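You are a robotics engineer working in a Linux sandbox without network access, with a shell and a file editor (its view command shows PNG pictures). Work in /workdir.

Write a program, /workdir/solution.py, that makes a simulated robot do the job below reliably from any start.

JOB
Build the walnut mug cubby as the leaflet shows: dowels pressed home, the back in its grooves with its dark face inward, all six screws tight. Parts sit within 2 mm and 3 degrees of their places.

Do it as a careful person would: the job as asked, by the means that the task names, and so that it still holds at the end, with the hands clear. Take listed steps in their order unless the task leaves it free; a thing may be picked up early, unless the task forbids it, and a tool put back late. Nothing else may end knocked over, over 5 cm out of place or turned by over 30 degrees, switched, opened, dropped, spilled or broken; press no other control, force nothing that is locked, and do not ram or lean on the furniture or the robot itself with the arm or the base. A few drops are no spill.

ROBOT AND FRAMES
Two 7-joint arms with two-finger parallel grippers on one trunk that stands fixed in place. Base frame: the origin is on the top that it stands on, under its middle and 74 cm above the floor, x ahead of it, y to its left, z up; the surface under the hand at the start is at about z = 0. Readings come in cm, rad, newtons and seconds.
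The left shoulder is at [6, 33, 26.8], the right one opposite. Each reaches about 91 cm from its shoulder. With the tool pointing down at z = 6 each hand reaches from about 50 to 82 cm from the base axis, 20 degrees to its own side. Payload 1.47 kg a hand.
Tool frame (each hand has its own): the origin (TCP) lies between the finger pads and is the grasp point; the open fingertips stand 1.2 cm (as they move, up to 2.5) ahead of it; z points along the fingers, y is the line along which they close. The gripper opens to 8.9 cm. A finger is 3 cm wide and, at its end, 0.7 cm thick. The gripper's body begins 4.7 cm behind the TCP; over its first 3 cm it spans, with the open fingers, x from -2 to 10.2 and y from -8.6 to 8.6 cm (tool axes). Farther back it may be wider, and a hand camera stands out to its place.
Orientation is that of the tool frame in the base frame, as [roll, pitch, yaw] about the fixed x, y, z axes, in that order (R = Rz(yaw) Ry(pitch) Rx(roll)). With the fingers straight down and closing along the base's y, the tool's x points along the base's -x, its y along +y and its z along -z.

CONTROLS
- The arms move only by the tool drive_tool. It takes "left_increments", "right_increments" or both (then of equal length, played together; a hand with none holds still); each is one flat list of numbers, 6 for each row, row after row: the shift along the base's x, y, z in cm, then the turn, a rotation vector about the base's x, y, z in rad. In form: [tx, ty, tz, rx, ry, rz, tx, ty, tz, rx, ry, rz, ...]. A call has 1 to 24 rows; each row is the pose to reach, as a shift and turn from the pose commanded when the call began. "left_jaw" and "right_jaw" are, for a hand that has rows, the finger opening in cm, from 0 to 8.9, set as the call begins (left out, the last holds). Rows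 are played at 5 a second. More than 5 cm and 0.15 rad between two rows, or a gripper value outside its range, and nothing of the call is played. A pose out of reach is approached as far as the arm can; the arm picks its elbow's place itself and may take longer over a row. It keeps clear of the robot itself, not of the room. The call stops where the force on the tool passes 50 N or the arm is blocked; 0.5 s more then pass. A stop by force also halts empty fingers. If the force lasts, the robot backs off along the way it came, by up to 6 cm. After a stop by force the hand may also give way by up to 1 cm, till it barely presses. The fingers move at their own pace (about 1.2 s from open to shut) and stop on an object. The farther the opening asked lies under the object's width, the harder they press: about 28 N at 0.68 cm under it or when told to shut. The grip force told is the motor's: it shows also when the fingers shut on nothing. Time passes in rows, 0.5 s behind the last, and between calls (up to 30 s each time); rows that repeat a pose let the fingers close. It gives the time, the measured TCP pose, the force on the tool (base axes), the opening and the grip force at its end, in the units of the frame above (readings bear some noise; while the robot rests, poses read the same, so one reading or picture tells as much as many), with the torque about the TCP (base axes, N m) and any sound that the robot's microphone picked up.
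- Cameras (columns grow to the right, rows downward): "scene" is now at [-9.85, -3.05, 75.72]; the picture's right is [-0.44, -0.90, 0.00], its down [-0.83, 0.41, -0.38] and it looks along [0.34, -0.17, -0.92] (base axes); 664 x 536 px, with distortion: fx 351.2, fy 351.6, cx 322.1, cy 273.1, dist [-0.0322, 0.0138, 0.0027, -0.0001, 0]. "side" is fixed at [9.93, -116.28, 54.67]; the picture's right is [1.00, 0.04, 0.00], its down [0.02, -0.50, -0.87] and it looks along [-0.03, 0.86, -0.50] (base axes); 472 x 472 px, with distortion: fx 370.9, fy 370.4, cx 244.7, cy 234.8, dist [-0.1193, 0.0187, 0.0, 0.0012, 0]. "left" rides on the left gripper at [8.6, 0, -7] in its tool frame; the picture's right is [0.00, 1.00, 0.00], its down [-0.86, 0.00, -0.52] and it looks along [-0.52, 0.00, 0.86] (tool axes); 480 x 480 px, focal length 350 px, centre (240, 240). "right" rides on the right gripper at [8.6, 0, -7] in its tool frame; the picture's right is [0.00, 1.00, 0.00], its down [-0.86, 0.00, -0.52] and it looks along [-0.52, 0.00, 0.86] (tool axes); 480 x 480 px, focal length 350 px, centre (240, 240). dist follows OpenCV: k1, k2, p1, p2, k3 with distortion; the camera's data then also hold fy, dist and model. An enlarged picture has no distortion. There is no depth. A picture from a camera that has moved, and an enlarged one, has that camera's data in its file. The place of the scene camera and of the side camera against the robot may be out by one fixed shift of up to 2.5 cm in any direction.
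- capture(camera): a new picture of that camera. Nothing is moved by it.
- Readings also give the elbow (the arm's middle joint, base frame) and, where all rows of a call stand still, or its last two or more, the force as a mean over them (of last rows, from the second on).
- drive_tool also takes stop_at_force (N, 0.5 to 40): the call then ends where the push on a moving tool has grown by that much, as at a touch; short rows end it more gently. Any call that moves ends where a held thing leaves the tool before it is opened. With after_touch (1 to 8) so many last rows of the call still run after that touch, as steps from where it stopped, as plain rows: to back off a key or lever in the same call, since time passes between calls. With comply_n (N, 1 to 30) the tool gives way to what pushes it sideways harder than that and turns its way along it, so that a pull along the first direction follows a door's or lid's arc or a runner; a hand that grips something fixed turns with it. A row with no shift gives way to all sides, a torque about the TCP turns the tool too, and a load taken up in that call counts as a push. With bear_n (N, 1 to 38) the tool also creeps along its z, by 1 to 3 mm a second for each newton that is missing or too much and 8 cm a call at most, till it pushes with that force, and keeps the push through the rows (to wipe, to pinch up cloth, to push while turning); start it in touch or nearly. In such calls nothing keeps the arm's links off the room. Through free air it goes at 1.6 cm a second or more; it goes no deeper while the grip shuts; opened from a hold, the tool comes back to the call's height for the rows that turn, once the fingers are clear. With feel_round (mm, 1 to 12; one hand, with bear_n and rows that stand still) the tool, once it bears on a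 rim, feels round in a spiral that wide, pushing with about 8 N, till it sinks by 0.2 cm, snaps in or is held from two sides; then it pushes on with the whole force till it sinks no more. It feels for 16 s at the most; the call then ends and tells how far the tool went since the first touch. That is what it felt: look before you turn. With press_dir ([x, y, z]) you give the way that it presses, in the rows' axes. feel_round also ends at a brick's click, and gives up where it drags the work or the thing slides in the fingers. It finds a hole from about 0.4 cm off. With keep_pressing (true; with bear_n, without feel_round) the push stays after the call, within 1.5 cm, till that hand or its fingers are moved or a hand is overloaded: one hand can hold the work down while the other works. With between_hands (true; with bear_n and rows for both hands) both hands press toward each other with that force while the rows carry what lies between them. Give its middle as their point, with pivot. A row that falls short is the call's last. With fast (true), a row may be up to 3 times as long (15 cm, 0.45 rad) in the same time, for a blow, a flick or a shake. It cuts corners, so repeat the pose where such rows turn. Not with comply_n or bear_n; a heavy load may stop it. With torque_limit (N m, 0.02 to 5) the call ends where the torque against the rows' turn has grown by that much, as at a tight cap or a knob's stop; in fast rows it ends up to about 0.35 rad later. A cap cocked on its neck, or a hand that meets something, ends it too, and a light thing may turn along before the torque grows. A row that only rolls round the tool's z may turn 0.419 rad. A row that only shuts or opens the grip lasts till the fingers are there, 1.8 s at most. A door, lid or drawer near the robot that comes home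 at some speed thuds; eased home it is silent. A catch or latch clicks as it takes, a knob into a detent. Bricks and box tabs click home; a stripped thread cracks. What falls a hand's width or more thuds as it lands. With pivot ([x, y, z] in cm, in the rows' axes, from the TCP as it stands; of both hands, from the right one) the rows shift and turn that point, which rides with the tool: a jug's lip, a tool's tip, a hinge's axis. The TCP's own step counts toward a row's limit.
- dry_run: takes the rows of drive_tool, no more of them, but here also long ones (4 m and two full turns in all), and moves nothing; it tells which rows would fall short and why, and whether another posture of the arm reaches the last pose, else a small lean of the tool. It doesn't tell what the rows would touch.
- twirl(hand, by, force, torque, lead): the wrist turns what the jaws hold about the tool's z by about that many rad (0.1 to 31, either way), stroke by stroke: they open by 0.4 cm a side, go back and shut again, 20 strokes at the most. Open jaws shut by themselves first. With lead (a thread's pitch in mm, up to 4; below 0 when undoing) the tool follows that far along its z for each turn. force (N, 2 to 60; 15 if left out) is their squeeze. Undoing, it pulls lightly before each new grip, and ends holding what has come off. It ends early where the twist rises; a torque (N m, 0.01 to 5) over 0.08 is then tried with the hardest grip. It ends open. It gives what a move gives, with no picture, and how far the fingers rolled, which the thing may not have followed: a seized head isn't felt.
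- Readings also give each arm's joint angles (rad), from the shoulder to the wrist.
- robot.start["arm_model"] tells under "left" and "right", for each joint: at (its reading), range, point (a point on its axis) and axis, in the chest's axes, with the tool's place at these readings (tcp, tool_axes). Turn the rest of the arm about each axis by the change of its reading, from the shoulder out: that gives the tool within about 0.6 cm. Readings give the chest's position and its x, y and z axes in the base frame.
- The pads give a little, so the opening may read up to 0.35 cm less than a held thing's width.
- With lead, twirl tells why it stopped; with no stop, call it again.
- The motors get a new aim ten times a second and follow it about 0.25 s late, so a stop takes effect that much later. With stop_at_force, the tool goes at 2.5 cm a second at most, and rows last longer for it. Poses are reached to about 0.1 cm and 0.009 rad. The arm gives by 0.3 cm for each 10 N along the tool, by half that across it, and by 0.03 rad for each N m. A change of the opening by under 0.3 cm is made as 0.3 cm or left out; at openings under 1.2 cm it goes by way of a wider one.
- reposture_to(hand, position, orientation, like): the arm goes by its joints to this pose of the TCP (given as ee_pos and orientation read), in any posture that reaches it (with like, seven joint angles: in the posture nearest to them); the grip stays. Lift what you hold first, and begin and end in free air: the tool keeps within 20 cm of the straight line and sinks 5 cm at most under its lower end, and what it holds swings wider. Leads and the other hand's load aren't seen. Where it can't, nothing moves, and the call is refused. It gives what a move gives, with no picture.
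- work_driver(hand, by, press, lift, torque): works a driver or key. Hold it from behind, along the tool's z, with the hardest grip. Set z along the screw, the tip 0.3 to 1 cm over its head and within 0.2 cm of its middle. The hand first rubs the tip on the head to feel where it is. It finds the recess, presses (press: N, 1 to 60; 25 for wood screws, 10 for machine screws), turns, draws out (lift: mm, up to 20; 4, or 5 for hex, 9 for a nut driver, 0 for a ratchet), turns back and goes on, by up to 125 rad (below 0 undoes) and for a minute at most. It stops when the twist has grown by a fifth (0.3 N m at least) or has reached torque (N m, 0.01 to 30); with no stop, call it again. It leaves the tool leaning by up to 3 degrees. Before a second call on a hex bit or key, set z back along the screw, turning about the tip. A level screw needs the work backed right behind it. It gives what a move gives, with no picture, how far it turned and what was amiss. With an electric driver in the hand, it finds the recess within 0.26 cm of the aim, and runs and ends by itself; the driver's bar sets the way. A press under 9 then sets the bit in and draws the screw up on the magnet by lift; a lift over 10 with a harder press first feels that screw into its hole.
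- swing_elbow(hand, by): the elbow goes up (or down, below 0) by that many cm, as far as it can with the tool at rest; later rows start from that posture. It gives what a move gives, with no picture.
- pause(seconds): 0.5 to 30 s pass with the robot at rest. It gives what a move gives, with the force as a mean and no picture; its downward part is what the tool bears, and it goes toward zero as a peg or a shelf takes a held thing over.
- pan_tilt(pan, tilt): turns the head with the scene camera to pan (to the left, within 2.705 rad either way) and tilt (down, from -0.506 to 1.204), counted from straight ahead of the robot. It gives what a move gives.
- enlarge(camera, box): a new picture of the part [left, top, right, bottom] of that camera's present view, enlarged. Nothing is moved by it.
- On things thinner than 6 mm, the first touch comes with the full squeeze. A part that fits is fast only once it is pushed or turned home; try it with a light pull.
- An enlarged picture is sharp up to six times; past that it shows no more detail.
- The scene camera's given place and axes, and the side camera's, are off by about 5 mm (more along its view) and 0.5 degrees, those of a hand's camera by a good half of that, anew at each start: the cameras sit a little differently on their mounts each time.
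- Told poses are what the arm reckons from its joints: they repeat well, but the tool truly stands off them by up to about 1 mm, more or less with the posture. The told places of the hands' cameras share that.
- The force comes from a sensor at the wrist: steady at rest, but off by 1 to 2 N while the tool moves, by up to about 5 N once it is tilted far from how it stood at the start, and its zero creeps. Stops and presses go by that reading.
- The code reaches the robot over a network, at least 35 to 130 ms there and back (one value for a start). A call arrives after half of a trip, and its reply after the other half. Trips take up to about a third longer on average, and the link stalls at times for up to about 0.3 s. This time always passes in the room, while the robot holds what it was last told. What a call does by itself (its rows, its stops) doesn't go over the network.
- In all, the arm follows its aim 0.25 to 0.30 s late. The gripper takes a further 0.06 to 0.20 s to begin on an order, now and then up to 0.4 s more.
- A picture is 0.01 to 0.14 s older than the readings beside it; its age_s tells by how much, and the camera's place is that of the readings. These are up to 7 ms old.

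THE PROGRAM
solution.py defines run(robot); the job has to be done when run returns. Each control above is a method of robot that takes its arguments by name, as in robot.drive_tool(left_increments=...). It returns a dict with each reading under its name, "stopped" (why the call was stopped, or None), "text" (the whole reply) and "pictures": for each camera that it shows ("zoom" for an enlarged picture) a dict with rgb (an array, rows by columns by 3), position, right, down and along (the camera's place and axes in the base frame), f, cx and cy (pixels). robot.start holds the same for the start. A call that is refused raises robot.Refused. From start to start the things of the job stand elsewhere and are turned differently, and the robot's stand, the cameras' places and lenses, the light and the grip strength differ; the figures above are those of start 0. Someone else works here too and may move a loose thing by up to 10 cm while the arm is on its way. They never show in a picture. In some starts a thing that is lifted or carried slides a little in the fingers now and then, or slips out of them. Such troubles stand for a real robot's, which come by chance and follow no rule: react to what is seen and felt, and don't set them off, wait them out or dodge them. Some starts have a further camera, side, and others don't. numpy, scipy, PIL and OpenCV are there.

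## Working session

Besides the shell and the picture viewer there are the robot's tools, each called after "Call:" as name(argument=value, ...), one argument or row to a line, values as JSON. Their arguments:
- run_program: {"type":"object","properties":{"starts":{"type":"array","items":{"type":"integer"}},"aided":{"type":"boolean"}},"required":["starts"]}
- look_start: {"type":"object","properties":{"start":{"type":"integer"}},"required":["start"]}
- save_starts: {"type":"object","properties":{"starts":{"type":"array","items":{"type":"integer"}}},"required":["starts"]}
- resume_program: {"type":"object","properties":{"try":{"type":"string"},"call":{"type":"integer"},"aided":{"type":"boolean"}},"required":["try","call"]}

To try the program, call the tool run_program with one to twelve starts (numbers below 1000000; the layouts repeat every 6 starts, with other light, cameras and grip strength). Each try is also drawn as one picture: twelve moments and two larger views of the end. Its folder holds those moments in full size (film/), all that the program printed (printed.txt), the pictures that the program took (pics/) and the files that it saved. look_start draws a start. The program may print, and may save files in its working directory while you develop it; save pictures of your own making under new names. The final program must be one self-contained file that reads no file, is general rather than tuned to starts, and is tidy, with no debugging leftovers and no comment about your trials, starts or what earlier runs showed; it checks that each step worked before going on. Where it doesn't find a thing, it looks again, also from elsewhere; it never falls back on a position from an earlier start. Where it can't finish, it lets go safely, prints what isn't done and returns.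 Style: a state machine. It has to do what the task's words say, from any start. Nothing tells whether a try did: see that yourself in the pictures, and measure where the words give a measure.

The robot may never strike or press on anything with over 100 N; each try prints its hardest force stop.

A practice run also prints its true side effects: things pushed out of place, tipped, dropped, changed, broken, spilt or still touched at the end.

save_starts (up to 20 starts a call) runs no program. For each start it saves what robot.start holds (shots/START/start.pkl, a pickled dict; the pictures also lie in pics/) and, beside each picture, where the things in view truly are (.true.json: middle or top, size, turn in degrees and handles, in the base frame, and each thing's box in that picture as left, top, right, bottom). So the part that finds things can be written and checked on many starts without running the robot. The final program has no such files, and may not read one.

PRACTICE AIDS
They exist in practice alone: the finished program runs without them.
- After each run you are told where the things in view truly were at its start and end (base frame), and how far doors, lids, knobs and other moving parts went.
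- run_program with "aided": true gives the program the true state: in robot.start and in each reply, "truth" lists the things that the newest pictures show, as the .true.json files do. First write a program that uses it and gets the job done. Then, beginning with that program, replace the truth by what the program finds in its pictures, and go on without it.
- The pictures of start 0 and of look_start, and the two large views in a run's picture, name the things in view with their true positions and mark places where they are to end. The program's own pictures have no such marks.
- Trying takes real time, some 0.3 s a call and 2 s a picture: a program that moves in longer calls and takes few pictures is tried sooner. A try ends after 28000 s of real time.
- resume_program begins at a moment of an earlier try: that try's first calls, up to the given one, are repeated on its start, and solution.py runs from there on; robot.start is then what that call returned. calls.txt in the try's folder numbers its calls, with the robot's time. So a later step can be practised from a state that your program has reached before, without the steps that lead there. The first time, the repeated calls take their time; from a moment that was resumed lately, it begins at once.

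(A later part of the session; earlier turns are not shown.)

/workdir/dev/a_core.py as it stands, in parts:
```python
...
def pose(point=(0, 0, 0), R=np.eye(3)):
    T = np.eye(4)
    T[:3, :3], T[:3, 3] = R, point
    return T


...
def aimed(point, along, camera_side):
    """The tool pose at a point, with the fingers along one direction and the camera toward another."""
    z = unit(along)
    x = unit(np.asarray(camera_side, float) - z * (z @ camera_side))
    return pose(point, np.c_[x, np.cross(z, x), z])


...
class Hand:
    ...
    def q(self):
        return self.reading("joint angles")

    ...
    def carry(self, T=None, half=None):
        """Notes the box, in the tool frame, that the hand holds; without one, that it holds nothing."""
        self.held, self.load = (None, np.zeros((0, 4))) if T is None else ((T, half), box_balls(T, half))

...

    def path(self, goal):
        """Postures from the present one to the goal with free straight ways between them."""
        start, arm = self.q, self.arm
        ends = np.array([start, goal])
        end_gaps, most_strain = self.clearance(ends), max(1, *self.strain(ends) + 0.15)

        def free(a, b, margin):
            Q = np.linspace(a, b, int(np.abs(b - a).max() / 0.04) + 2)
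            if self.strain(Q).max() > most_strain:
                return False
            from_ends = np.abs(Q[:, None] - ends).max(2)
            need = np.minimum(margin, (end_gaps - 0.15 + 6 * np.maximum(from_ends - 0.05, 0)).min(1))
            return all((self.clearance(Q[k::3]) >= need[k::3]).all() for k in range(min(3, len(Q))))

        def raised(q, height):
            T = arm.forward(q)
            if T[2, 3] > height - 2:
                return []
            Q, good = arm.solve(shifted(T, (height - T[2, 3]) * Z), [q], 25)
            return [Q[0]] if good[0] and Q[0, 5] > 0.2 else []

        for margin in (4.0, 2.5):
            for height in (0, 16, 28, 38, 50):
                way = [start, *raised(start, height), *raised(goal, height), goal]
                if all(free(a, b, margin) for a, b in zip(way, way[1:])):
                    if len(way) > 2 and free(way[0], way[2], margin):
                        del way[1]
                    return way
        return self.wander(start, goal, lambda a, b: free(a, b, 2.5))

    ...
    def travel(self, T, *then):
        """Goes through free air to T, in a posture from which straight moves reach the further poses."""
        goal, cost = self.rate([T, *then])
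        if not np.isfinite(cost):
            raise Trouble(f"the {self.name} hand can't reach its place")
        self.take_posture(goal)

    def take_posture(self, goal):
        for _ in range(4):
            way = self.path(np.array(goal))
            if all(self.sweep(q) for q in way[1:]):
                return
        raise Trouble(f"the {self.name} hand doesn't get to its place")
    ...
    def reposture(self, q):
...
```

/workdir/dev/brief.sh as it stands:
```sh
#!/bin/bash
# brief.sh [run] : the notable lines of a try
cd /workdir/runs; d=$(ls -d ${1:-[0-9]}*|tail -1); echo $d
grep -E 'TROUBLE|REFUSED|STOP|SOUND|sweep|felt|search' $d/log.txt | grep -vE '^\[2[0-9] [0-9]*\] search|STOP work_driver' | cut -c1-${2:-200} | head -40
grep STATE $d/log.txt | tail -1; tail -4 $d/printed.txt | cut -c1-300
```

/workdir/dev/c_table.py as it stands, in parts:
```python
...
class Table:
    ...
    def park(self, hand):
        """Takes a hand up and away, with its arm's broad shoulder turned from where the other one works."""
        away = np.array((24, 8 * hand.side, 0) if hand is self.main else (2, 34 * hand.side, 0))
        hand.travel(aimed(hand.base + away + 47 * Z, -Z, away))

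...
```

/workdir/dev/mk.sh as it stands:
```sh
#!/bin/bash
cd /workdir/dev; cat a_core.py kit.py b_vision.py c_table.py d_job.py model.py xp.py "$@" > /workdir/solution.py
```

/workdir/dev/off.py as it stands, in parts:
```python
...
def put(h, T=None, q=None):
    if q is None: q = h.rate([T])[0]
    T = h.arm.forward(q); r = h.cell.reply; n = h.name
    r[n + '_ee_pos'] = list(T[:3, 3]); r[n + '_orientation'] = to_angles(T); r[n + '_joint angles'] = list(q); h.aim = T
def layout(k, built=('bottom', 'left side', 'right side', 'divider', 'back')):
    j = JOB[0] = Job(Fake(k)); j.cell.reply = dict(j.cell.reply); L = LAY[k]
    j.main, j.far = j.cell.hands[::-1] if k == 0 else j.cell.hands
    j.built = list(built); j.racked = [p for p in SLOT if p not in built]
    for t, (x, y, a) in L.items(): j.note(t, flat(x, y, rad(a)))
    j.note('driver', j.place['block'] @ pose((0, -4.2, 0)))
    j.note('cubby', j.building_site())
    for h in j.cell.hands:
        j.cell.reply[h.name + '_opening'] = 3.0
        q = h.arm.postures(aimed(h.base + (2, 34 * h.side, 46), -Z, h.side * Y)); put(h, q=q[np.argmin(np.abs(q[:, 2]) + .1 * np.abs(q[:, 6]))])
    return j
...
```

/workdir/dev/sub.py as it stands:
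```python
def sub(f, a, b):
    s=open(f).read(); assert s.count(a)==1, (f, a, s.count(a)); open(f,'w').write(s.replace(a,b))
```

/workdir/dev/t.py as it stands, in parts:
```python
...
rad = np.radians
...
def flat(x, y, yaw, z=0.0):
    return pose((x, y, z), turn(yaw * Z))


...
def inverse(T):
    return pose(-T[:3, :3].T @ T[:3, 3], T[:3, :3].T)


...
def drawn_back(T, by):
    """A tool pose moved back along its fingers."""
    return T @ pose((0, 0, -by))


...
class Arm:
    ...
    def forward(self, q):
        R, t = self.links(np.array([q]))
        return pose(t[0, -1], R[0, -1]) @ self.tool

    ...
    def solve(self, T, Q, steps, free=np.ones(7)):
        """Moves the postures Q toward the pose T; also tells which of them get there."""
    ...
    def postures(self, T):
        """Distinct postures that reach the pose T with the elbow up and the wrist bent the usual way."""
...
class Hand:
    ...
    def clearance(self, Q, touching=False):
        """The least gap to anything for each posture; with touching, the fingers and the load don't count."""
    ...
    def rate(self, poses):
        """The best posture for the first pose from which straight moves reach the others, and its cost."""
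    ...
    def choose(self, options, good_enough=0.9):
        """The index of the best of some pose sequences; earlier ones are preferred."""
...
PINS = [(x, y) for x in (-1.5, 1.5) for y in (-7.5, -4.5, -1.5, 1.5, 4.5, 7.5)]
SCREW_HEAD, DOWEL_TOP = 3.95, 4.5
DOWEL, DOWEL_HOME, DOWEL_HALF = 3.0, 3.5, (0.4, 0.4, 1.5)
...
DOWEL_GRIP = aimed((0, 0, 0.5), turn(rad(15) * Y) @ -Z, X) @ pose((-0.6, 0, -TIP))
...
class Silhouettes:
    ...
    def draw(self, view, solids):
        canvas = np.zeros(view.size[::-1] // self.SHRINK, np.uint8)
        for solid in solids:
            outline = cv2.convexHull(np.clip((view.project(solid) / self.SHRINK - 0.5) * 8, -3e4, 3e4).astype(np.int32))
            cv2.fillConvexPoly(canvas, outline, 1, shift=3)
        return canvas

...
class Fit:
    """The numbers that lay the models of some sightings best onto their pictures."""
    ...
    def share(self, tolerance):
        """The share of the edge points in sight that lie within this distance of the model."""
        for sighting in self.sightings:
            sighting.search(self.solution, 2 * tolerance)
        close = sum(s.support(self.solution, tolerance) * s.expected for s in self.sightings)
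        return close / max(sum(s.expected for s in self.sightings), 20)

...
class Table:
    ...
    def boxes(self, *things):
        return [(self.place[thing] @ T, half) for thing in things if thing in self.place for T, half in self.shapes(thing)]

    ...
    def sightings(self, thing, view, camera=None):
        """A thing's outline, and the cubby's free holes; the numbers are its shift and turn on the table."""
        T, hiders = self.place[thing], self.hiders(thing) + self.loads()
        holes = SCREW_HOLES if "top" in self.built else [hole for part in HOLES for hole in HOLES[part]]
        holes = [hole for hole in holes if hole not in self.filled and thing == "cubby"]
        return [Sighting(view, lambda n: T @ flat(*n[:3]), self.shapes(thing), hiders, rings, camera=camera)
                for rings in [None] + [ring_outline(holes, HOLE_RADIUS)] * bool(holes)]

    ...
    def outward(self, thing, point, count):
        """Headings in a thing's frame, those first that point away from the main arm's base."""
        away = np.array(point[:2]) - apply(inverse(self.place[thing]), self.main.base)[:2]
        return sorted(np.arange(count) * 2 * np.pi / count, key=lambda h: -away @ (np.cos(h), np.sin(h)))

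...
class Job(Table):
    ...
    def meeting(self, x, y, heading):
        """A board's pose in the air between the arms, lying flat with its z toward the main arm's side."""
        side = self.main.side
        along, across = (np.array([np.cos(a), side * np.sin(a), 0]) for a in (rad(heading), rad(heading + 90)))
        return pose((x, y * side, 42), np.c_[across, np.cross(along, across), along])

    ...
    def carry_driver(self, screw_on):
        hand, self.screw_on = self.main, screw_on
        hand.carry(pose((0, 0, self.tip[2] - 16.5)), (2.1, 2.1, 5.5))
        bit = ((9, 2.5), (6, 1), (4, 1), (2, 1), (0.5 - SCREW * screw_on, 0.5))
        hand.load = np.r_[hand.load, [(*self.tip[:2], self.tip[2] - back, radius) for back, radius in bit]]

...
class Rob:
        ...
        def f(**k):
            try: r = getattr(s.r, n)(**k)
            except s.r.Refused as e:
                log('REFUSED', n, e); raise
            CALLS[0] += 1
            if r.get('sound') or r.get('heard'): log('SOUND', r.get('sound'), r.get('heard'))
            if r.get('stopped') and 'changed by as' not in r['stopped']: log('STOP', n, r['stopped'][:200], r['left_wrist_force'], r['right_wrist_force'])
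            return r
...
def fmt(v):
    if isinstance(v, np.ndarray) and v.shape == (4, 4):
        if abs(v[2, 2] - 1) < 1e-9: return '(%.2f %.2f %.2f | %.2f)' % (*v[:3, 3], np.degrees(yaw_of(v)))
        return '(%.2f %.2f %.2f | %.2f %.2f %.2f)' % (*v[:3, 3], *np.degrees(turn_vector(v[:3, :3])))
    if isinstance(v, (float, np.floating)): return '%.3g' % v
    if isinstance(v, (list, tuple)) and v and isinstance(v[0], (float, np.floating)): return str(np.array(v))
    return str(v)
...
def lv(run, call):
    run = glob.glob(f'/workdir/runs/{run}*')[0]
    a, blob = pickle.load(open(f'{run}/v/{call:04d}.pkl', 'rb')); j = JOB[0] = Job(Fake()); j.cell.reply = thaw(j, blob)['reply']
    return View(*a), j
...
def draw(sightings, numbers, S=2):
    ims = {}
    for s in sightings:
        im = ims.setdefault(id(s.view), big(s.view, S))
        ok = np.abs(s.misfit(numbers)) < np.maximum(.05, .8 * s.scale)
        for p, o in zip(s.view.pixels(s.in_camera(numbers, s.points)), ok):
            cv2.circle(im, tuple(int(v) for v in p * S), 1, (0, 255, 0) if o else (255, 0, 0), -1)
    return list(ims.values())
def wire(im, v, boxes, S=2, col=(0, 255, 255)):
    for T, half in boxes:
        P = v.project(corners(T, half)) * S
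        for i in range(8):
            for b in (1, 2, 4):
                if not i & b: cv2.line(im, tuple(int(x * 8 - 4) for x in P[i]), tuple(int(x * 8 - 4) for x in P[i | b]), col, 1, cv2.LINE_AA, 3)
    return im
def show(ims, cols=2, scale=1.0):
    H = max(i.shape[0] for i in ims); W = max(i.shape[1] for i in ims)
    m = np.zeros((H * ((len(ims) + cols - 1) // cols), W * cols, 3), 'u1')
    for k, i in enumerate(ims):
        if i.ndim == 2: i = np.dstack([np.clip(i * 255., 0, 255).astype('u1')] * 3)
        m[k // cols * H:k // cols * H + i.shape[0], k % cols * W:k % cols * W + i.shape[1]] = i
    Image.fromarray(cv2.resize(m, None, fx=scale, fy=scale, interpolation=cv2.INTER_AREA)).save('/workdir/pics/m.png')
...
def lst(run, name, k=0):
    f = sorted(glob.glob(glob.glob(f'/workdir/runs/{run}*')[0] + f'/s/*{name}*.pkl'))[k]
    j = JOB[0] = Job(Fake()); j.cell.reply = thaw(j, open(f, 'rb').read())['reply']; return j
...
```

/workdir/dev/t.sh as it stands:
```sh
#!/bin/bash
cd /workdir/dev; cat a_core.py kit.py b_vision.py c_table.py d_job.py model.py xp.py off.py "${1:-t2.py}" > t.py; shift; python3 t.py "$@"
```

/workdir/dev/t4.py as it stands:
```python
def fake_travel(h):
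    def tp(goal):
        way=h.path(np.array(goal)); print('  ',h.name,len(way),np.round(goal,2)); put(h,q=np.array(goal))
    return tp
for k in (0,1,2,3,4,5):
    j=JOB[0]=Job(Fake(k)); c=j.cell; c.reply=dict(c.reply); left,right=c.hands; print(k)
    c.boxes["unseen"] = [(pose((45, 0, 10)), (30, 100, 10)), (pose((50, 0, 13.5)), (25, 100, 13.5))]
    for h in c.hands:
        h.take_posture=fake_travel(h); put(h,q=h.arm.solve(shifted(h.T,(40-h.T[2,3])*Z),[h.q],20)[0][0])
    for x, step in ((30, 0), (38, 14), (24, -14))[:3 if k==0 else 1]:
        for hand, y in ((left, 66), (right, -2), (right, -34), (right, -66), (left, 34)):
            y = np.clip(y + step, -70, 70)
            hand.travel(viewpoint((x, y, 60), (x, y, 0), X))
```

```bash
cd /workdir/dev; grep -v '   press' ../runs/056_start8/log.txt | awk -F'[][ ]' '($2>=85 && $2<=112) || $2>=420' | cut -c1-200; sed -n 94,104p ../runs/056_start8/calls.txt; cat > t2.py <<'E'
j=lst('056','fetch_dowel',1); m=j.main; f=j.far
print(j.cell.reply['text'][:1500].replace('\n',' | '))
j=lst('056','fetch_dowel',0); m=j.main; f=j.far
print(j.cell.reply['text'][:1500].replace('\n',' | '))
j=lst('056','fetch_dowel',-1); m=j.main; f=j.far
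print(j.dowels, f.q, fmt(j.place['stand']), m.opening)
pin=j.dowels[0]
for h in [heading + twist for twist in rad((0, 15, -15)) for heading in j.outward("stand", pin, 4)]:
    T=j.place['stand']@flat(*pin, h, DOWEL_TOP - DOWEL / 2) @ DOWEL_GRIP
    Q=m.arm.postures(drawn_back(T,6)); Q2=m.arm.postures(T)
    print(round(h,2), len(Q), m.clearance(Q).round(1) if len(Q) else '', m.clearance(Q2,True).round(1) if len(Q2) else '', m.rate([drawn_back(T,6),T])[1])
E
./t.sh t2.py
```

```text
[91 160] calibration [-0.04  -0.306  0.     0.051  0.127 -0.132  0.003  0.005 -0.   ] [0.99  1.    0.75  1.    1.    0.948 1.    0.833] [0.023 0.024 0.004 0.058 0.041 0.026 0.001 0.002 0.004]
[91 160] STATE sort_pins None None real 86
[94 166] track stand [-0.266  0.183  0.914] share 1 [1.] doubt [0.017 0.028 0.003]
[96 167] pins [ 0.12   0.116 -0.033 -0.029  0.122  0.125 -0.052 -0.04   0.135  0.144 -0.025 -0.026]
[96 167] STATE fetch_dowel left side [-4.8 16.2  1.6] real 90
[98 172] sweep left False want [ 1.05  0.11  0.36  1.68 -0.12  1.47  1.05] got [ 0.86  0.11  0.6   1.53 -0.24  1.56  1.26] None
[99 175] sweep left False want [ 1.04  0.07  0.37  1.74 -0.15  1.35  1.03] got [ 0.86  0.11  0.6   1.53 -0.24  1.56  1.26] None
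[100 177] sweep left False want [ 1.14 -0.01  0.21  2.04 -0.04  1.1   0.73] got [ 0.86  0.11  0.6   1.53 -0.24  1.56  1.26] None
[101 178] sweep left False want [1.27 0.13 0.08 1.95 0.07 1.26 0.6 ] got [ 0.86  0.11  0.6   1.53 -0.24  1.56  1.26] None
[101 178] TROUBLE fetch_dowel the left hand doesn't get to its place None
[101 178] STATE fetch_dowel left side [-4.8 16.2  1.6] real 98
[107 186] track stand [ 0.065  0.027 -0.013] share 0.985 [0.985] doubt [0.013 0.028 0.003]
[111 192] STATE set_dowel left side [-4.8 16.2  1.6] real 106
[426 778] pressed -0.21 [-2.3  3.6 33.2] None
[427 780] STATE fetch_dowel divider [3.5 0.  1.6] real 479
[428 781] TROUBLE fetch_dowel the left hand can't reach its place None
[428 781] STATE fetch_dowel divider [3.5 0.  1.6] real 480
[429 783] TROUBLE fetch_dowel the left hand can't reach its place None
[429 783] STATE fetch_dowel divider [3.5 0.  1.6] real 482
[430 785] TROUBLE fetch_dowel the left hand can't reach its place None
[430 785] STATE fetch_dowel divider [3.5 0.  1.6] real 483
[431 786] TROUBLE fetch_dowel the left hand can't reach its place None
[431 786] STATE fetch_dowel divider [3.5 0.  1.6] real 485
94 165.8 s capture
95 167.1 s pause
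96 167.2 s enlarge
97 169.2 s drive_tool
98 171.7 s drive_tool
99 175.0 s drive_tool
100 176.7 s drive_tool
101 178.1 s drive_tool
102 179.0 s drive_tool
103 181.8 s drive_tool
104 183.3 s drive_tool
clock: 178.1 | left_ee_pos: [18.01, -15.1, 37.02] | left_orientation: [-3.056, -0.159, -0.206] | left_wrist_force: [-0.1, 0.2, 0.2] | left_ft_torque: [-0.02, -0.01, -0.01] | left_opening: 1.89 | left_grasp_force: 0.1 | left_joint angles: [0.857, 0.106, 0.602, 1.531, -0.237, 1.557, 1.265] | left_elbow: [8.6, 25.51, 55.51] | left hand out of reach, approached as far as the arm can: row 1 (row 1: the arm would meet the other arm; short by 3.3 cm and 0.122 rad) | right_ee_pos: [7.97, -66.99, 47.04] | right_orientation: [-3.14, -0.002, -1.513] | right_wrist_force: [0.0, 0.2, 0.2] | right_ft_torque: [-0.03, 0.01, 0.01] | right_opening: 8.88 | right_grasp_force: 0.1 | right_joint angles: [-1.609, -0.349, 0.066, 1.682, 0.026, 1.806, -0.026] | right_elbow: [6.51, -27.9, 56.1] | left joints allow a turn about the tool's z of: [0.0, -1.745] | chest position: [-0.01, 0.0, 26.8] | chest axes: [[1.0, 0.0, 0.0], [0.0, 1.0, 0.0], [0.0, 0.0, 1.0]] | head pan, tilt: [0.63, 1.096]
clock: 167.1 | left_ee_pos: [19.5, -15.26, 43.07] | left_orientation: [3.14, -0.258, -0.002] | left_wrist_force: [-0.1, 0.3, 0.4] | left_mean force: [-0.18, 0.33, 0.35] | left_ft_torque: [-0.03, 0.0, -0.01] | left_opening: 8.88 | left_grasp_force: 0.1 | left_joint angles: [0.883, 0.106, 0.595, 1.379, -0.318, 1.642, 1.445] | left_elbow: [8.49, 25.39, 55.48] | right_ee_pos: [7.97, -66.99, 47.04] | right_orientation: [-3.14, -0.002, -1.513] | right_wrist_force: [-0.1, 0.2, 0.2] | right_mean force: [0.06, 0.18, 0.22] | right_ft_torque: [-0.02, -0.01, 0.0] | right_opening: 8.88 | right_grasp_force: 0.1 | right_joint angles: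 [-1.609, -0.349, 0.066, 1.682, 0.026, 1.806, -0.026] | right_elbow: [6.51, -27.9, 56.1] | chest position: [-0.01, 0.0, 26.8] | chest axes: [[1.0, 0.0, 0.0], [0.0, 1.0, 0.0], [0.0, 0.0, 1.0]] | head pan, tilt: [0.63, 1.096]
[(-1.5, -7.5)] [-0.922 -0.389 -0.407  1.676 -0.152  1.824  0.178] (10.53 -15.19 0.00 | 36.53) 1.89
4.71 3 [-5.2 -5.9 -5.2] [-5.1 -6.2 -4.9] inf
3.14 3 [-6.1 -6.1 -6.1] [-6.1 -6.1 -6.1] inf
0.0 3 [-0.8 -0.8 -0.8] [0.5 0.5 0.5] inf
1.57 3 [-0.8 -0.8 -0.8] [0. 0. 0.] inf
4.97 3 [-3.9 -4.2 -3.9] [-4.  -5.1 -3.8] inf
3.4 3 [-6.6 -6.6 -6.6] [-6.7 -6.7 -6.7] inf
0.26 3 [-0.7 -0.7 -0.7] [0.9 0.9 0.9] inf
1.83 3 [-1.2 -1.2 -1.2] [-0.8 -0.8 -0.8] inf
4.45 3 [-6.6 -7.6 -6.6] [-6.2 -6.6 -6.2] inf
2.88 3 [-5.8 -5.8 -5.8] [-5. -5. -5.] inf
-0.26 3 [-0.9 -0.9 -0.9] [-0.1 -0.1 -0.1] inf
1.31 3 [-0.7 -0.7 -0.7] [0.6 0.6] inf
```

```bash
cd /workdir/dev; python3 - <<'E'
from sub import sub
sub('c_table.py','''        away = np.array((24, 8 * hand.side, 0) if hand is self.main else (2, 34 * hand.side, 0))
        hand.travel(aimed(hand.base + away + 47 * Z, -Z, away))''','''        away = np.array((24, 8 * hand.side, 0) if hand is self.main else (-12, 41 * hand.side, 0))
        posture = hand.travel(aimed(hand.base + away + 47 * Z, -Z, away))
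        if abs(hand.q[0] - posture[0]) > 0.2:
            hand.reposture(posture)''')
sub('a_core.py','''        self.take_posture(goal)

    def take_posture(self, goal):
        for _ in range(4):
            way = self.path(np.array(goal))
''','''        self.take_posture(goal)
        return goal

    def take_posture(self, goal):
        for margins in ((4.0, 2.5), (4.0, 2.5), (7.0, 5.0, 2.5), (9.0, 6.0, 2.5)):
            way = self.path(np.array(goal), margins)
''')
sub('a_core.py','    def path(self, goal):','    def path(self, goal, margins):')
sub('a_core.py','        for margin in (4.0, 2.5):','        for margin in margins:')
E
sed -i 's/aimed(h.base + (2, 34 \* h.side, 46), -Z, h.side \* Y)/aimed(h.base + (-12, 41 * h.side, 47), -Z, (-12, 41 * h.side, 0))/' off.py; sed -i 's/h.path(np.array(goal))/h.path(np.array(goal),(4,2.5))/' t3.py t4.py
cat > t2.py <<'E'
for k in range(6):
    j=layout(k, ('bottom',)); m=j.main; f=j.far
    put(m, aimed(m.base+(25,0,45),-Z,X)); out=[]; out2=[]
    for pin in PINS:
        headings = [heading + twist for twist in rad((0, 15, -15)) for heading in j.outward("stand", pin, 4)]
        j.cell.reply[m.name+'_opening']=1.9; m.carry()
        c=[]
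        for T in [j.place['stand']@flat(*pin, h, DOWEL_TOP - DOWEL / 2) @ DOWEL_GRIP for h in headings]:
            c.append(m.rate([drawn_back(T,6),T])[1])
            if c[-1]<.9: break
        out.append(min(c))
        j.tip=np.array([0,0,18.7]); j.cell.reply[m.name+'_opening']=4.2; j.carry_driver(False); c=[]
        for h in j.outward('stand',pin,8):
            T=j.place['stand']@flat(*pin,h,SCREW_HEAD)@aimed((0, 0, 0), -Z, X) @ pose(-j.tip)
            c.append(m.rate([drawn_back(T,3.5),T])[1])
            if c[-1]<.9: break
        out2.append(min(c))
    print(k,f.q.round(2),'pins',np.round(out,1),'screws',np.round(out2,1))
E
./t.sh t2.py; ./mk.sh
```

```text
0 [-1.86 -0.06  0.    1.4  -0.    1.8   0.  ] pins [0.4 0.4 0.4 0.4 0.4 0.4 0.4 0.4 0.4 0.4 0.4 0.4] screws [0.3 0.3 0.3 0.3 0.3 0.3 0.3 0.3 0.3 0.3 0.3 0.3]
1 [-1.86 -0.06  0.    1.4  -0.    1.8  -0.  ] pins [0.5 0.3 0.5 0.9 1.2 1.  0.5 0.3 0.3 0.5 0.6 0.4] screws [0.3 0.3 0.3 1.2 1.3 1.2 0.3 0.3 0.3 0.3 0.3 0.3]
2 [-1.86 -0.06  0.    1.4   0.    1.8  -0.  ] pins [0.6 0.6 0.6 0.4 0.4 0.4 0.7 0.7 0.4 0.4 0.4 0.4] screws [0.9 0.4 0.4 0.8 0.3 1.3 0.4 0.3 0.4 0.3 0.3 0.3]
3 [-1.86 -0.06  0.    1.4   0.    1.8  -0.  ] pins [0.3 0.3 0.8 0.9 0.8 0.7 0.3 0.3 0.3 0.3 0.8 0.5] screws [0.3 0.3 0.3 0.7 1.1 0.7 0.3 0.3 0.3 0.3 0.3 0.3]
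4 [-1.86 -0.06  0.    1.4  -0.    1.8  -0.  ] pins [0.5 0.4 0.5 0.4 0.4 0.4 0.4 0.4 0.4 0.4 0.6 0.4] screws [0.3 0.3 0.3 0.5 0.3 0.3 0.3 0.3 0.3 0.3 0.3 0.3]
5 [-1.86 -0.06  0.    1.4  -0.    1.8   0.  ] pins [0.5 0.8 0.3 0.3 0.3 0.7 0.5 0.3 0.3 0.3 0.3 0.3] screws [0.4 0.3 0.3 0.3 0.3 0.3 0.6 0.3 0.3 0.3 0.3 0.3]
```

Call:
run_program(
  starts=[14],
)

```text
start 14: the program ran to its end; ended at 2023 s after 916 calls; force stops 0; side effects: none; picture: runs/057_start14/film.png
truly, at the start (base frame, cm): cubby bottom middle [24.1, 23.9, 0.8], turned -78.0 degrees; cubby side middle [19.7, 73.4, 8.3], turned 7.0 degrees; cubby side middle [21.0, 62.5, 8.3], turned 7.0 degrees; cubby divider middle [20.3, 68.0, 7.7], turned 7.0 degrees; cubby back middle [21.6, 57.3, 10.5], turned 7.0 degrees; cubby top middle [19.0, 79.4, 8.3], turned 7.0 degrees; wooden dowel middle [4.7, -10.1, 3.0], turned -53.0 degrees; wooden dowel middle [6.5, -12.5, 3.0], turned -53.0 degrees; wooden dowel middle [11.9, -19.7, 3.0], turned -53.0 degrees; wooden dowel middle [13.7, -22.1, 3.0], turned -53.0 degrees; wooden dowel middle [12.5, -15.5, 3.0], turned -53.0 degrees; cross screwdriver middle [31.0, -10.9, 10.1], turned -90.0 degrees; electric cross screwdriver middle [30.9, -19.3, 15.9], turned -90.0 degrees; board holder middle [20.3, 68.4, 2.0], turned -83.0 degrees; leaflet middle [51.7, 23.5, 13.3], turned -81.0 degrees; way bar (green end pushed in: it drives in; red: o middle [30.4, -19.3, 10.8], slid to 0.5 (shut -0.5, open 0.5)
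truly, at the end (base frame, cm): cubby bottom middle [27.7, 24.4, 0.8], turned -83.0 degrees; cubby side middle [25.8, 40.4, 10.8], turned -76.0 degrees; cubby side middle [29.6, 8.3, 10.8], turned 114.0 degrees; cubby divider middle [27.0, 24.3, 10.8], turned 156.0 degrees; cubby back middle [34.2, 25.2, 10.7], turned -83.0 degrees; cubby top middle [27.6, 24.3, 20.7], turned -83.0 degrees
truly, parts that move: way bar (green end pushed in: it drives in; red: o slides from -5 (shut) to 5 (open) mm: 5 at the start, 5 to 5 on the way, 5 at the end; electric cross screwdriver shaft turns from 0 (shut) to 360 (open) degrees: 0 at the start, -23518.1 to 0 on the way, -23518.1 at the end
return_driver: the driver doesn't go into its hole
return_driver: the driver doesn't go into its hole
The cubby is built.
```

```bash
cd /workdir/dev; ./brief.sh
```

```text
057_start14
[43 78] search cubby (28.55 23.52 0.00 | 23.06) 0.934
[56 100] search cubby (30.61 24.32 0.00 | 15.35) 0.933
[475 811] search rack (20.66 67.89 0.00 | 7.21) 0.854
[478 815] search rack (20.66 67.89 0.00 | 6.43) 0.877
[492 844] REFUSED reposture_to it found no way there; nothing moved
[492 844] sweep left False want [ 1.08 -0.7   0.    2.69 -1.93  0.9  -2.6 ] got [-0.53 -1.52  0.8   2.68 -1.23 -0.52 -2.59] None
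[566 987] search rack (20.70 67.87 0.00 | 7.21) 0.852
[889 1988] TROUBLE return_driver the driver doesn't go into its hole None
[897 1997] TROUBLE return_driver the driver doesn't go into its hole None
[910 2013] STATE finish top [ 3.5  0.  21.5] real 1434
return_driver: the driver doesn't go into its hole
return_driver: the driver doesn't go into its hole
The cubby is built.
```

```bash
cd /workdir/dev; grep -v '   press' ../runs/057_start14/log.txt | awk -F'[][ ]' '($2>=470 && $2<=500) || $2>=640' | grep -vE 'STATE (check|drive_s)|track (stand|cubby)' | cut -c1-210
```

```text
[470 801] STATE fetch_board divider [3.5 0.  1.6] real 506
[475 811] track rack [ 0.001 -0.092 -0.03 ] share 0.475 [0.466] doubt [0.023 0.015 0.001]
[475 811] search rack (20.66 67.89 0.00 | 7.21) 0.854
[475 811] track rack [-0.391  0.163  0.089] share 0.528 [0.267] doubt [0.038 0.031 0.002]
[478 815] track rack [-0.489  0.095 -0.244] share 0.464 [0.349] doubt [0.025 0.029 0.001]
[478 815] search rack (20.66 67.89 0.00 | 6.43) 0.877
[478 815] track rack [-0.494  0.075  0.553] share 0.458 [0.345] doubt [0.024 0.03  0.001]
[481 819] track rack [-0.525  0.282 -0.262] share 0.6 [0.368] doubt [0.02  0.021 0.001]
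[485 823] track rack [-0.126  0.273  0.393] share 0.685 [0.466] doubt [0.014 0.009 0.001]
[485 823] in rack divider [ 0.23  -0.106 -0.035 -0.008  0.     0.001] 0.758 0.836 [0.026 0.029 0.043 0.003 0.002 0.001]
[487 828] at board [-0.049 -0.05  -0.014]
[488 829] STATE lift_board divider [3.5 0.  1.6] real 524
[490 833] STATE pass_foot divider [3.5 0.  1.6] real 526
[492 844] REFUSED reposture_to it found no way there; nothing moved
[492 844] sweep left False want [ 1.08 -0.7   0.    2.69 -1.93  0.9  -2.6 ] got [-0.53 -1.52  0.8   2.68 -1.23 -0.52 -2.59] None
[499 860] held left 0 [ 0.006 -0.138  0.054  0.013  0.004 -0.002] share 0.881 0.873 doubt [0.171 0.061 0.035 0.003 0.002 0.004]
[641 1142] at board [-0.007  0.012 -0.007]
[642 1143] STATE lift_board top [3.5 0.  1.6] real 763
[644 1146] STATE pass_top top [3.5 0.  1.6] real 765
[652 1166] held left 0 [ 0.148  0.056 -0.107  0.01   0.    -0.004] share 0.917 0.917 doubt [0.316 0.057 0.188 0.005 0.007 0.003]
[655 1168] held left 0 [-0.082  0.081  0.178  0.    -0.009  0.004] share 0.968 0.962 doubt [0.012 0.022 0.026 0.002 0.001 0.001]
[657 1172] took [-0.007  0.012  0.033] [-0.1  0.7 -0.3]
[660 1177] STATE turn_top top [3.5 0.  1.6] real 789
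[668 1204] STATE lay_top top [3.5 0.  1.6] real 807
[675 1219] over [-0.105  0.018 -0.1    0.007  0.001  0.007 -0.057 -0.21   0.002] [1.    0.822] 169 (-2.49 -2.99 24.61 | -0.38 0.81 0.04) [0.085 0.07  0.084 0.01  0.004 0.014 0.042 0.045 0.001]
[678 1222] over [-0.049  0.023 -0.043  0.003  0.001  0.001 -0.     0.    -0.   ] [1.    0.542] 24 (-0.51 0.01 22.60 | -0.50 0.27 0.18) [0.043 0.064 0.05  0.005 0.001 0.005 0.    0.    0.   ]
[681 1224] over [ 0.022 -0.023  0.056  0.002 -0.    -0.    -0.    -0.    -0.   ] [1.    0.281] 32 (-0.51 0.02 21.63 | -0.51 0.42 0.16) [0.045 0.066 0.05  0.005 0.001 0.005 0.    0.    0.   ]
[684 1227] over [-0.031 -0.005  0.01  -0.004  0.    -0.004 -0.    -0.    -0.   ] [0.994 0.25 ] 32 (-0.48 -0.00 21.08 | 0.18 -0.81 0.07) [0.046 0.067 0.05  0.006 0.001 0.005 0.    0.    0.   ]
[687 1230] over [ 0.061 -0.022 -0.012 -0.002 -0.001 -0.002  0.     0.     0.   ] [1. 0.] 0 (0.01 0.00 21.05 | 0.17 -0.92 0.38) [0.052 0.067 0.051 0.005 0.001 0.005 0.    0.    0.   ]
[690 1234] over [-0.014  0.008 -0.034  0.001  0.001  0.004  0.     0.     0.   ] [1. 0.] 0 (-0.10 -0.02 20.78 | 0.12 0.08 -0.02) [0.052 0.067 0.051 0.005 0.001 0.005 0.    0.    0.   ]
[691 1236] STATE leave_top top [3.5 0.  1.6] real 847
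[697 1253] STATE true_top top [3.5 0.  1.6] real 854
[705 1263] laid top [-0.058 -0.099 -0.006 -0.045  0.098  0.004] [0.576 0.931 0.965 0.943] [0.012 0.011 0.001 0.015 0.017 0.002]
[710 1274] height [ 4.5  0.  21.5] -0.14
[711 1275] STATE fetch_driver top [-4.8 16.2 21.5] real 868
[714 1279] track block [-0.295  0.245  0.02 ] share 1 [1.] doubt [0.022 0.036 0.003]
[718 1283] driver [ 30.729 -19.258] [4.078 4.104] 0.0863
[724 1294] STATE gauge_bit top [-4.8 16.2 21.5] real 879
[727 1298] driver slide -0 0
[727 1298] bit 0.375 [ 0.003 -0.067]
[727 1298] tip [ 0.309 -0.06  18.64 ] [-0.101 -4.61 ]
[730 1301] STATE fetch_screw top [-4.8 16.2 21.5] real 884
[737 1310] driver slide -0.0117 0.000538
[737 1310] head [0.004 0.008] 1 16
[739 1353] worked None bit at [ 16.095 -20.414   5.717]
[742 1357] driver slide -0.153 -0.0242
[742 1357] shank 0.246
[742 1357] picked 0.0171
[750 1371] driver slide 0.015 -0.00179
[750 1371] shank 0.141
[752 1372] STOP work_driver the driver has come to a stand: the screw is home, or wants a harder push [-0.4  0.9 -3.7] [ 0.4  0.1 -0.7]
[752 1401] worked the driver has come to a stand: the screw is home, or wants a harder push bit at [21.075 39.797 21.63 ]
[755 1404] driver slide -0.00568 -0.00329
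[755 1404] shank -0.00035
[755 1404] head [0.136 0.033] 1 16
[755 1404] STATE fetch_screw top [ 3.5 16.2 21.5] real 981
[763 1417] driver slide -0.0289 -0.0059
[763 1417] head [0.035 0.097] 1 16
[765 1450] worked None bit at [ 14.102 -17.788   5.832]
[768 1452] driver slide -0 -0.0121
[768 1452] shank 0.244
[768 1452] picked 0.132
[776 1466] driver slide 0.00189 -0.00744
[776 1466] shank 0.121
[778 1467] STOP work_driver the driver has come to a stand: the screw is home, or wants a harder push [-0.2  1.4 -4. ] [ 0.5  0.1 -0.9]
[778 1497] worked the driver has come to a stand: the screw is home, or wants a harder push bit at [29.323 40.808 21.565]
[781 1500] driver slide -0.0394 -0.00329
[781 1500] shank 0.00109
[781 1500] head [ 0.061 -0.012] 1 16
[781 1500] STATE fetch_screw top [ -4.8 -16.2  21.5] real 1066
[788 1512] driver slide -0.0702 -0.00179
[788 1512] head [ 0.008 -0.025] 1 16
[790 1546] worked None bit at [ 6.879 -8.053  5.894]
[793 1548] driver slide -0.0546 0.0121
[793 1548] shank 0.138
[793 1548] picked 0.194
[799 1555] driver slide -0.0704 0.0075
[799 1555] shank 0.128
[801 1556] STOP work_driver the driver has come to a stand: the screw is home, or wants a harder push [-0.4  0.5 -4. ] [ 0.4  0.1 -0.8]
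[801 1586] worked the driver has come to a stand: the screw is home, or wants a harder push bit at [24.907  7.612 21.535]
[804 1589] driver slide -0.0762 -0.0229
[804 1589] shank -0.0264
[804 1589] head [0.087 0.001] 1 16
[804 1589] STATE fetch_screw top [  3.5 -16.2  21.5] real 1141
[809 1595] driver slide -0.103 -0.0155
[809 1595] head [-0.125 -0.004] 1 16
[811 1628] worked None bit at [  8.036 -14.675   5.851]
[814 1631] driver slide -0.102 -0.0116
[814 1631] shank 0.312
[814 1631] picked 0.151
[819 1637] driver slide -0.0832 -0.0155
[819 1637] shank 0.116
[821 1638] STOP work_driver the driver has come to a stand: the screw is home, or wants a harder push [-0.1  0.8 -4. ] [ 0.4  0.3 -0.9]
[821 1670] worked the driver has come to a stand: the screw is home, or wants a harder push bit at [33.156  8.571 21.521]
[824 1672] driver slide -0.14 -0.0174
[824 1672] shank 0.00746
[824 1672] head [ 0.077 -0.045] 1 16
[824 1672] STATE fetch_screw top [-4.8  0.  21.5] real 1201
[830 1679] driver slide -0.143 -0.015
[830 1679] head [ 0.008 -0.066] 1 16
[833 1708] worked None bit at [  8.816 -10.526   5.763]
[836 1711] driver slide -0.115 -0.0121
[836 1711] shank 0.132
[836 1711] picked 0.0635
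[843 1720] driver slide -0.101 -0.00196
[843 1720] shank 0.159
[845 1721] STOP work_driver the driver has come to a stand: the screw is home, or wants a harder push [-0.7  0.8 -4.4] [ 0.7  0.5 -0.9]
[845 1750] worked the driver has come to a stand: the screw is home, or wants a harder push bit at [23.051 23.619 21.503]
[848 1753] driver slide -0.143 -0.0229
[848 1753] shank -0.0233
[848 1753] head [0.059 0.013] 1 16
[848 1753] STATE fetch_screw top [ 3.5  0.  21.5] real 1256
[854 1762] driver slide -0.161 -0.0157
[854 1762] head [0.024 0.004] 1 16
[856 1763] STOP work_driver the bit has found no recess [-0.6  1.  -3.5] [ 0.5  0.4 -0.7]
[856 1857] worked the bit has found no recess bit at [  9.51  -16.584   3.433]
[859 1860] driver slide -0.0341 -0.00846
[859 1860] shank 0.0018
[859 1860] STATE fetch_screw top [ 3.5  0.  21.5] real 1311
[865 1866] driver slide -0.026 -0.014
[865 1866] head [ 0.164 -0.05 ] 1 16
[867 1902] worked None bit at [ 10.34  -17.145   6.038]
[870 1905] driver slide -0.00823 -0.00846
[870 1905] shank 0.243
[870 1905] picked 0.338
[876 1914] driver slide 0.0361 -0.0134
[876 1914] shank 0.0943
[878 1915] STOP work_driver the driver has come to a stand: the screw is home, or wants a harder push [ 0.1  1.5 -3.8] [ 0.2  0.6 -0.9]
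[878 1972] worked the driver has come to a stand: the screw is home, or wants a harder push bit at [31.319 24.555 21.606]
[881 1975] driver slide -0.0262 -0.009
[881 1975] shank -0.026
[881 1975] head [ 0.093 -0.006] 1 16
[881 1975] STATE return_driver top [ 3.5  0.  21.5] real 1409
[884 1981] track block [-0.071  0.038  0.134] share 0.924 [0.924] doubt [0.012 0.02  0.002]
[886 1982] driver slide -0.037 -0.00846
[888 1986] holstered [0.051 0.092 5.574] [ 0.5  1.  -4.2]
[889 1988] TROUBLE return_driver the driver doesn't go into its hole None
[889 1988] STATE return_driver top [ 3.5  0.  21.5] real 1417
[892 1990] track block [-0.044  0.033 -0.255] share 0.924 [0.924] doubt [0.012 0.02  0.002]
[894 1991] driver slide -0.037 -0.00846
[896 1995] holstered [-0.066 -0.062  6.624] [ 0.2  1.3 -3.8]
[897 1997] TROUBLE return_driver the driver doesn't go into its hole None
[897 1997] STATE return_driver top [ 3.5  0.  21.5] real 1424
[900 1999] track block [-0.041  0.002 -0.034] share 0.918 [0.918] doubt [0.012 0.02  0.002]
[902 2000] driver slide -0.0657 -0.00846
[904 2007] holstered [ 0.007 -0.065  0.224] [ 1.   1.4 -3.2]
[910 2013] driver [ 31.104 -19.465] [4.116 4.126] 0.68
[910 2013] STATE finish top [ 3.5  0.  21.5] real 1434
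```

View /workdir/runs/057_start14/film.png

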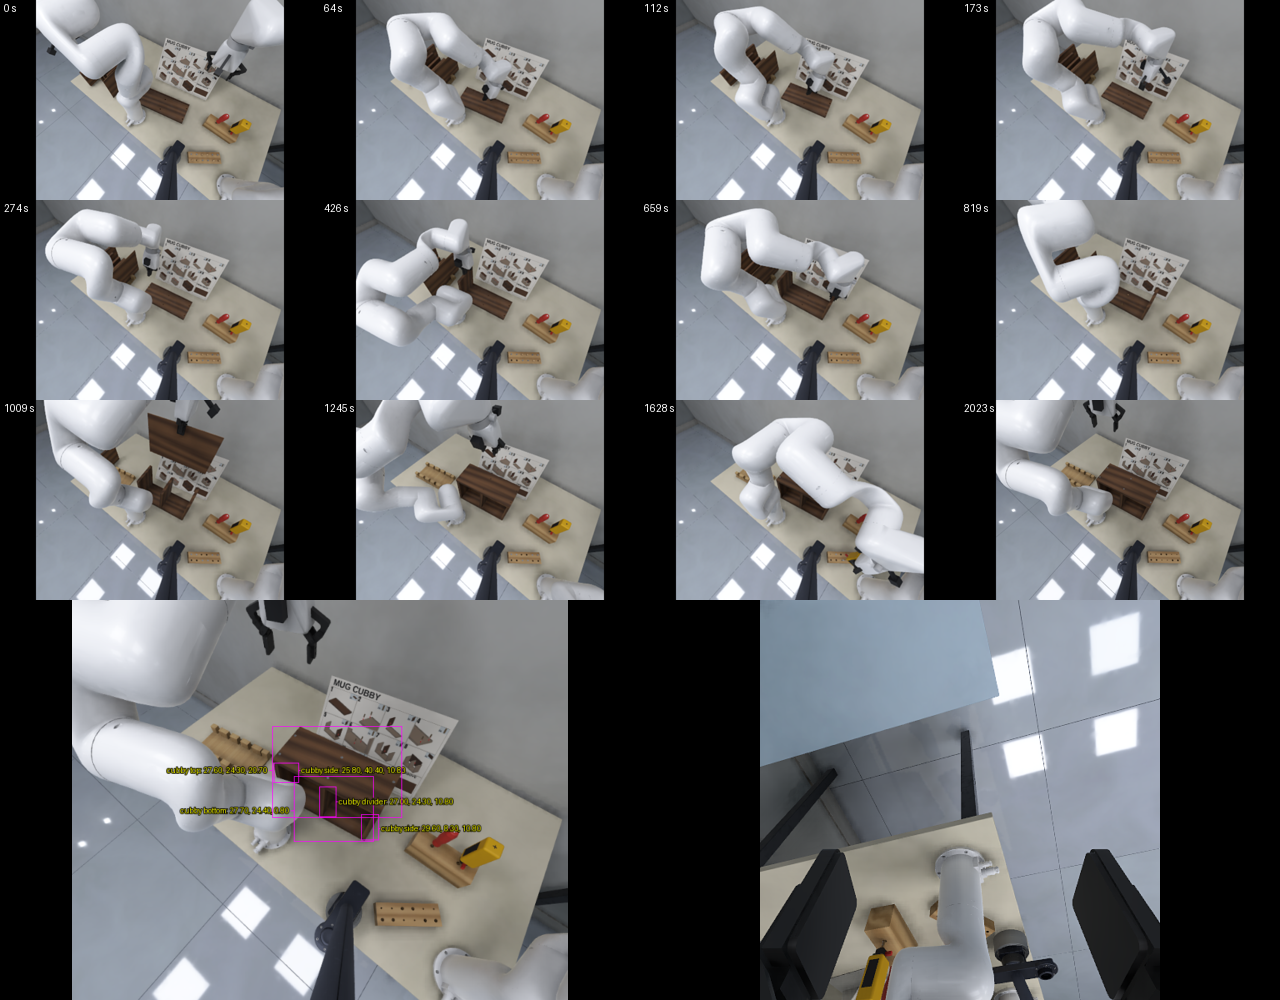

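```bash
cd /workdir/dev; cat > t2.py <<'E'
j=lst('057','0490_pass_foot'); m=j.main; giver=m
holds = [T @ inverse(giver.held[0]) for T in [j.meeting(43, 0, 75), j.meeting(43, -8, 60)]]
hold = holds[giver.choose([[T, drawn_back(T, 8)] for T in holds])]
goal,c=m.rate([hold,drawn_back(hold,8)]); way=m.path(goal,(4,2.5))
for q in way: print(q.round(2), fmt(m.arm.forward(q)))
now=way[0]
for a,b in zip(way,way[1:]):
    print('seg')
    for k,q in enumerate(np.linspace(a,b,31)):
        T=m.arm.forward(q); now=m.arm.solve(T,[now],8)[0][0]
        if k%5==0: print('  ',q.round(2), now.round(2))
ims=[]
for c in (475,481,485):
    v,j=lv('057',c); fit=Fit(j.sightings('rack',v),(0.5,0.5,0.03),1.0); fit.share(.25); im=draw(fit.sightings,fit.solution,1.4)[0]; ims.append(wire(im,v,j.boxes('rack')[3:],1.4))
show(ims,3,1)
E
./t.sh t2.py
```

```text
[-1.34 -0.3   0.16  1.93  0.05  1.52 -1.08] (21.73 68.01 37.29 | 179.13 10.28 -0.15)
[ 1.08 -0.7   0.    2.69 -1.93  0.9  -2.6 ] (37.29 3.03 42.00 | 75.73 58.11 58.11)
seg
   [-1.34 -0.3   0.16  1.93  0.05  1.52 -1.08] [-1.34 -0.3   0.16  1.93  0.05  1.52 -1.08]
   [-0.94 -0.37  0.13  2.06 -0.28  1.42 -1.33] [-1.18 -0.39  0.32  2.06 -0.2   1.4  -1.41]
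   [-0.53 -0.44  0.1   2.18 -0.61  1.31 -1.59] [-1.   -0.5   0.46  2.2  -0.42  1.21 -1.74]
   [-0.13 -0.5   0.08  2.31 -0.94  1.21 -1.84] [-0.78 -0.63  0.55  2.35 -0.62  0.97 -2.07]
   [ 0.28 -0.57  0.05  2.43 -1.27  1.11 -2.09] [-0.54 -0.77  0.61  2.49 -0.84  0.67 -2.35]
   [ 0.68 -0.64  0.03  2.56 -1.6   1.   -2.35] [-0.33 -0.93  0.68  2.6  -1.13  0.32 -2.52]
   [ 1.08 -0.7   0.    2.69 -1.93  0.9  -2.6 ] [-0.09 -1.06  0.75  2.56 -2.    0.07 -2.07]
```

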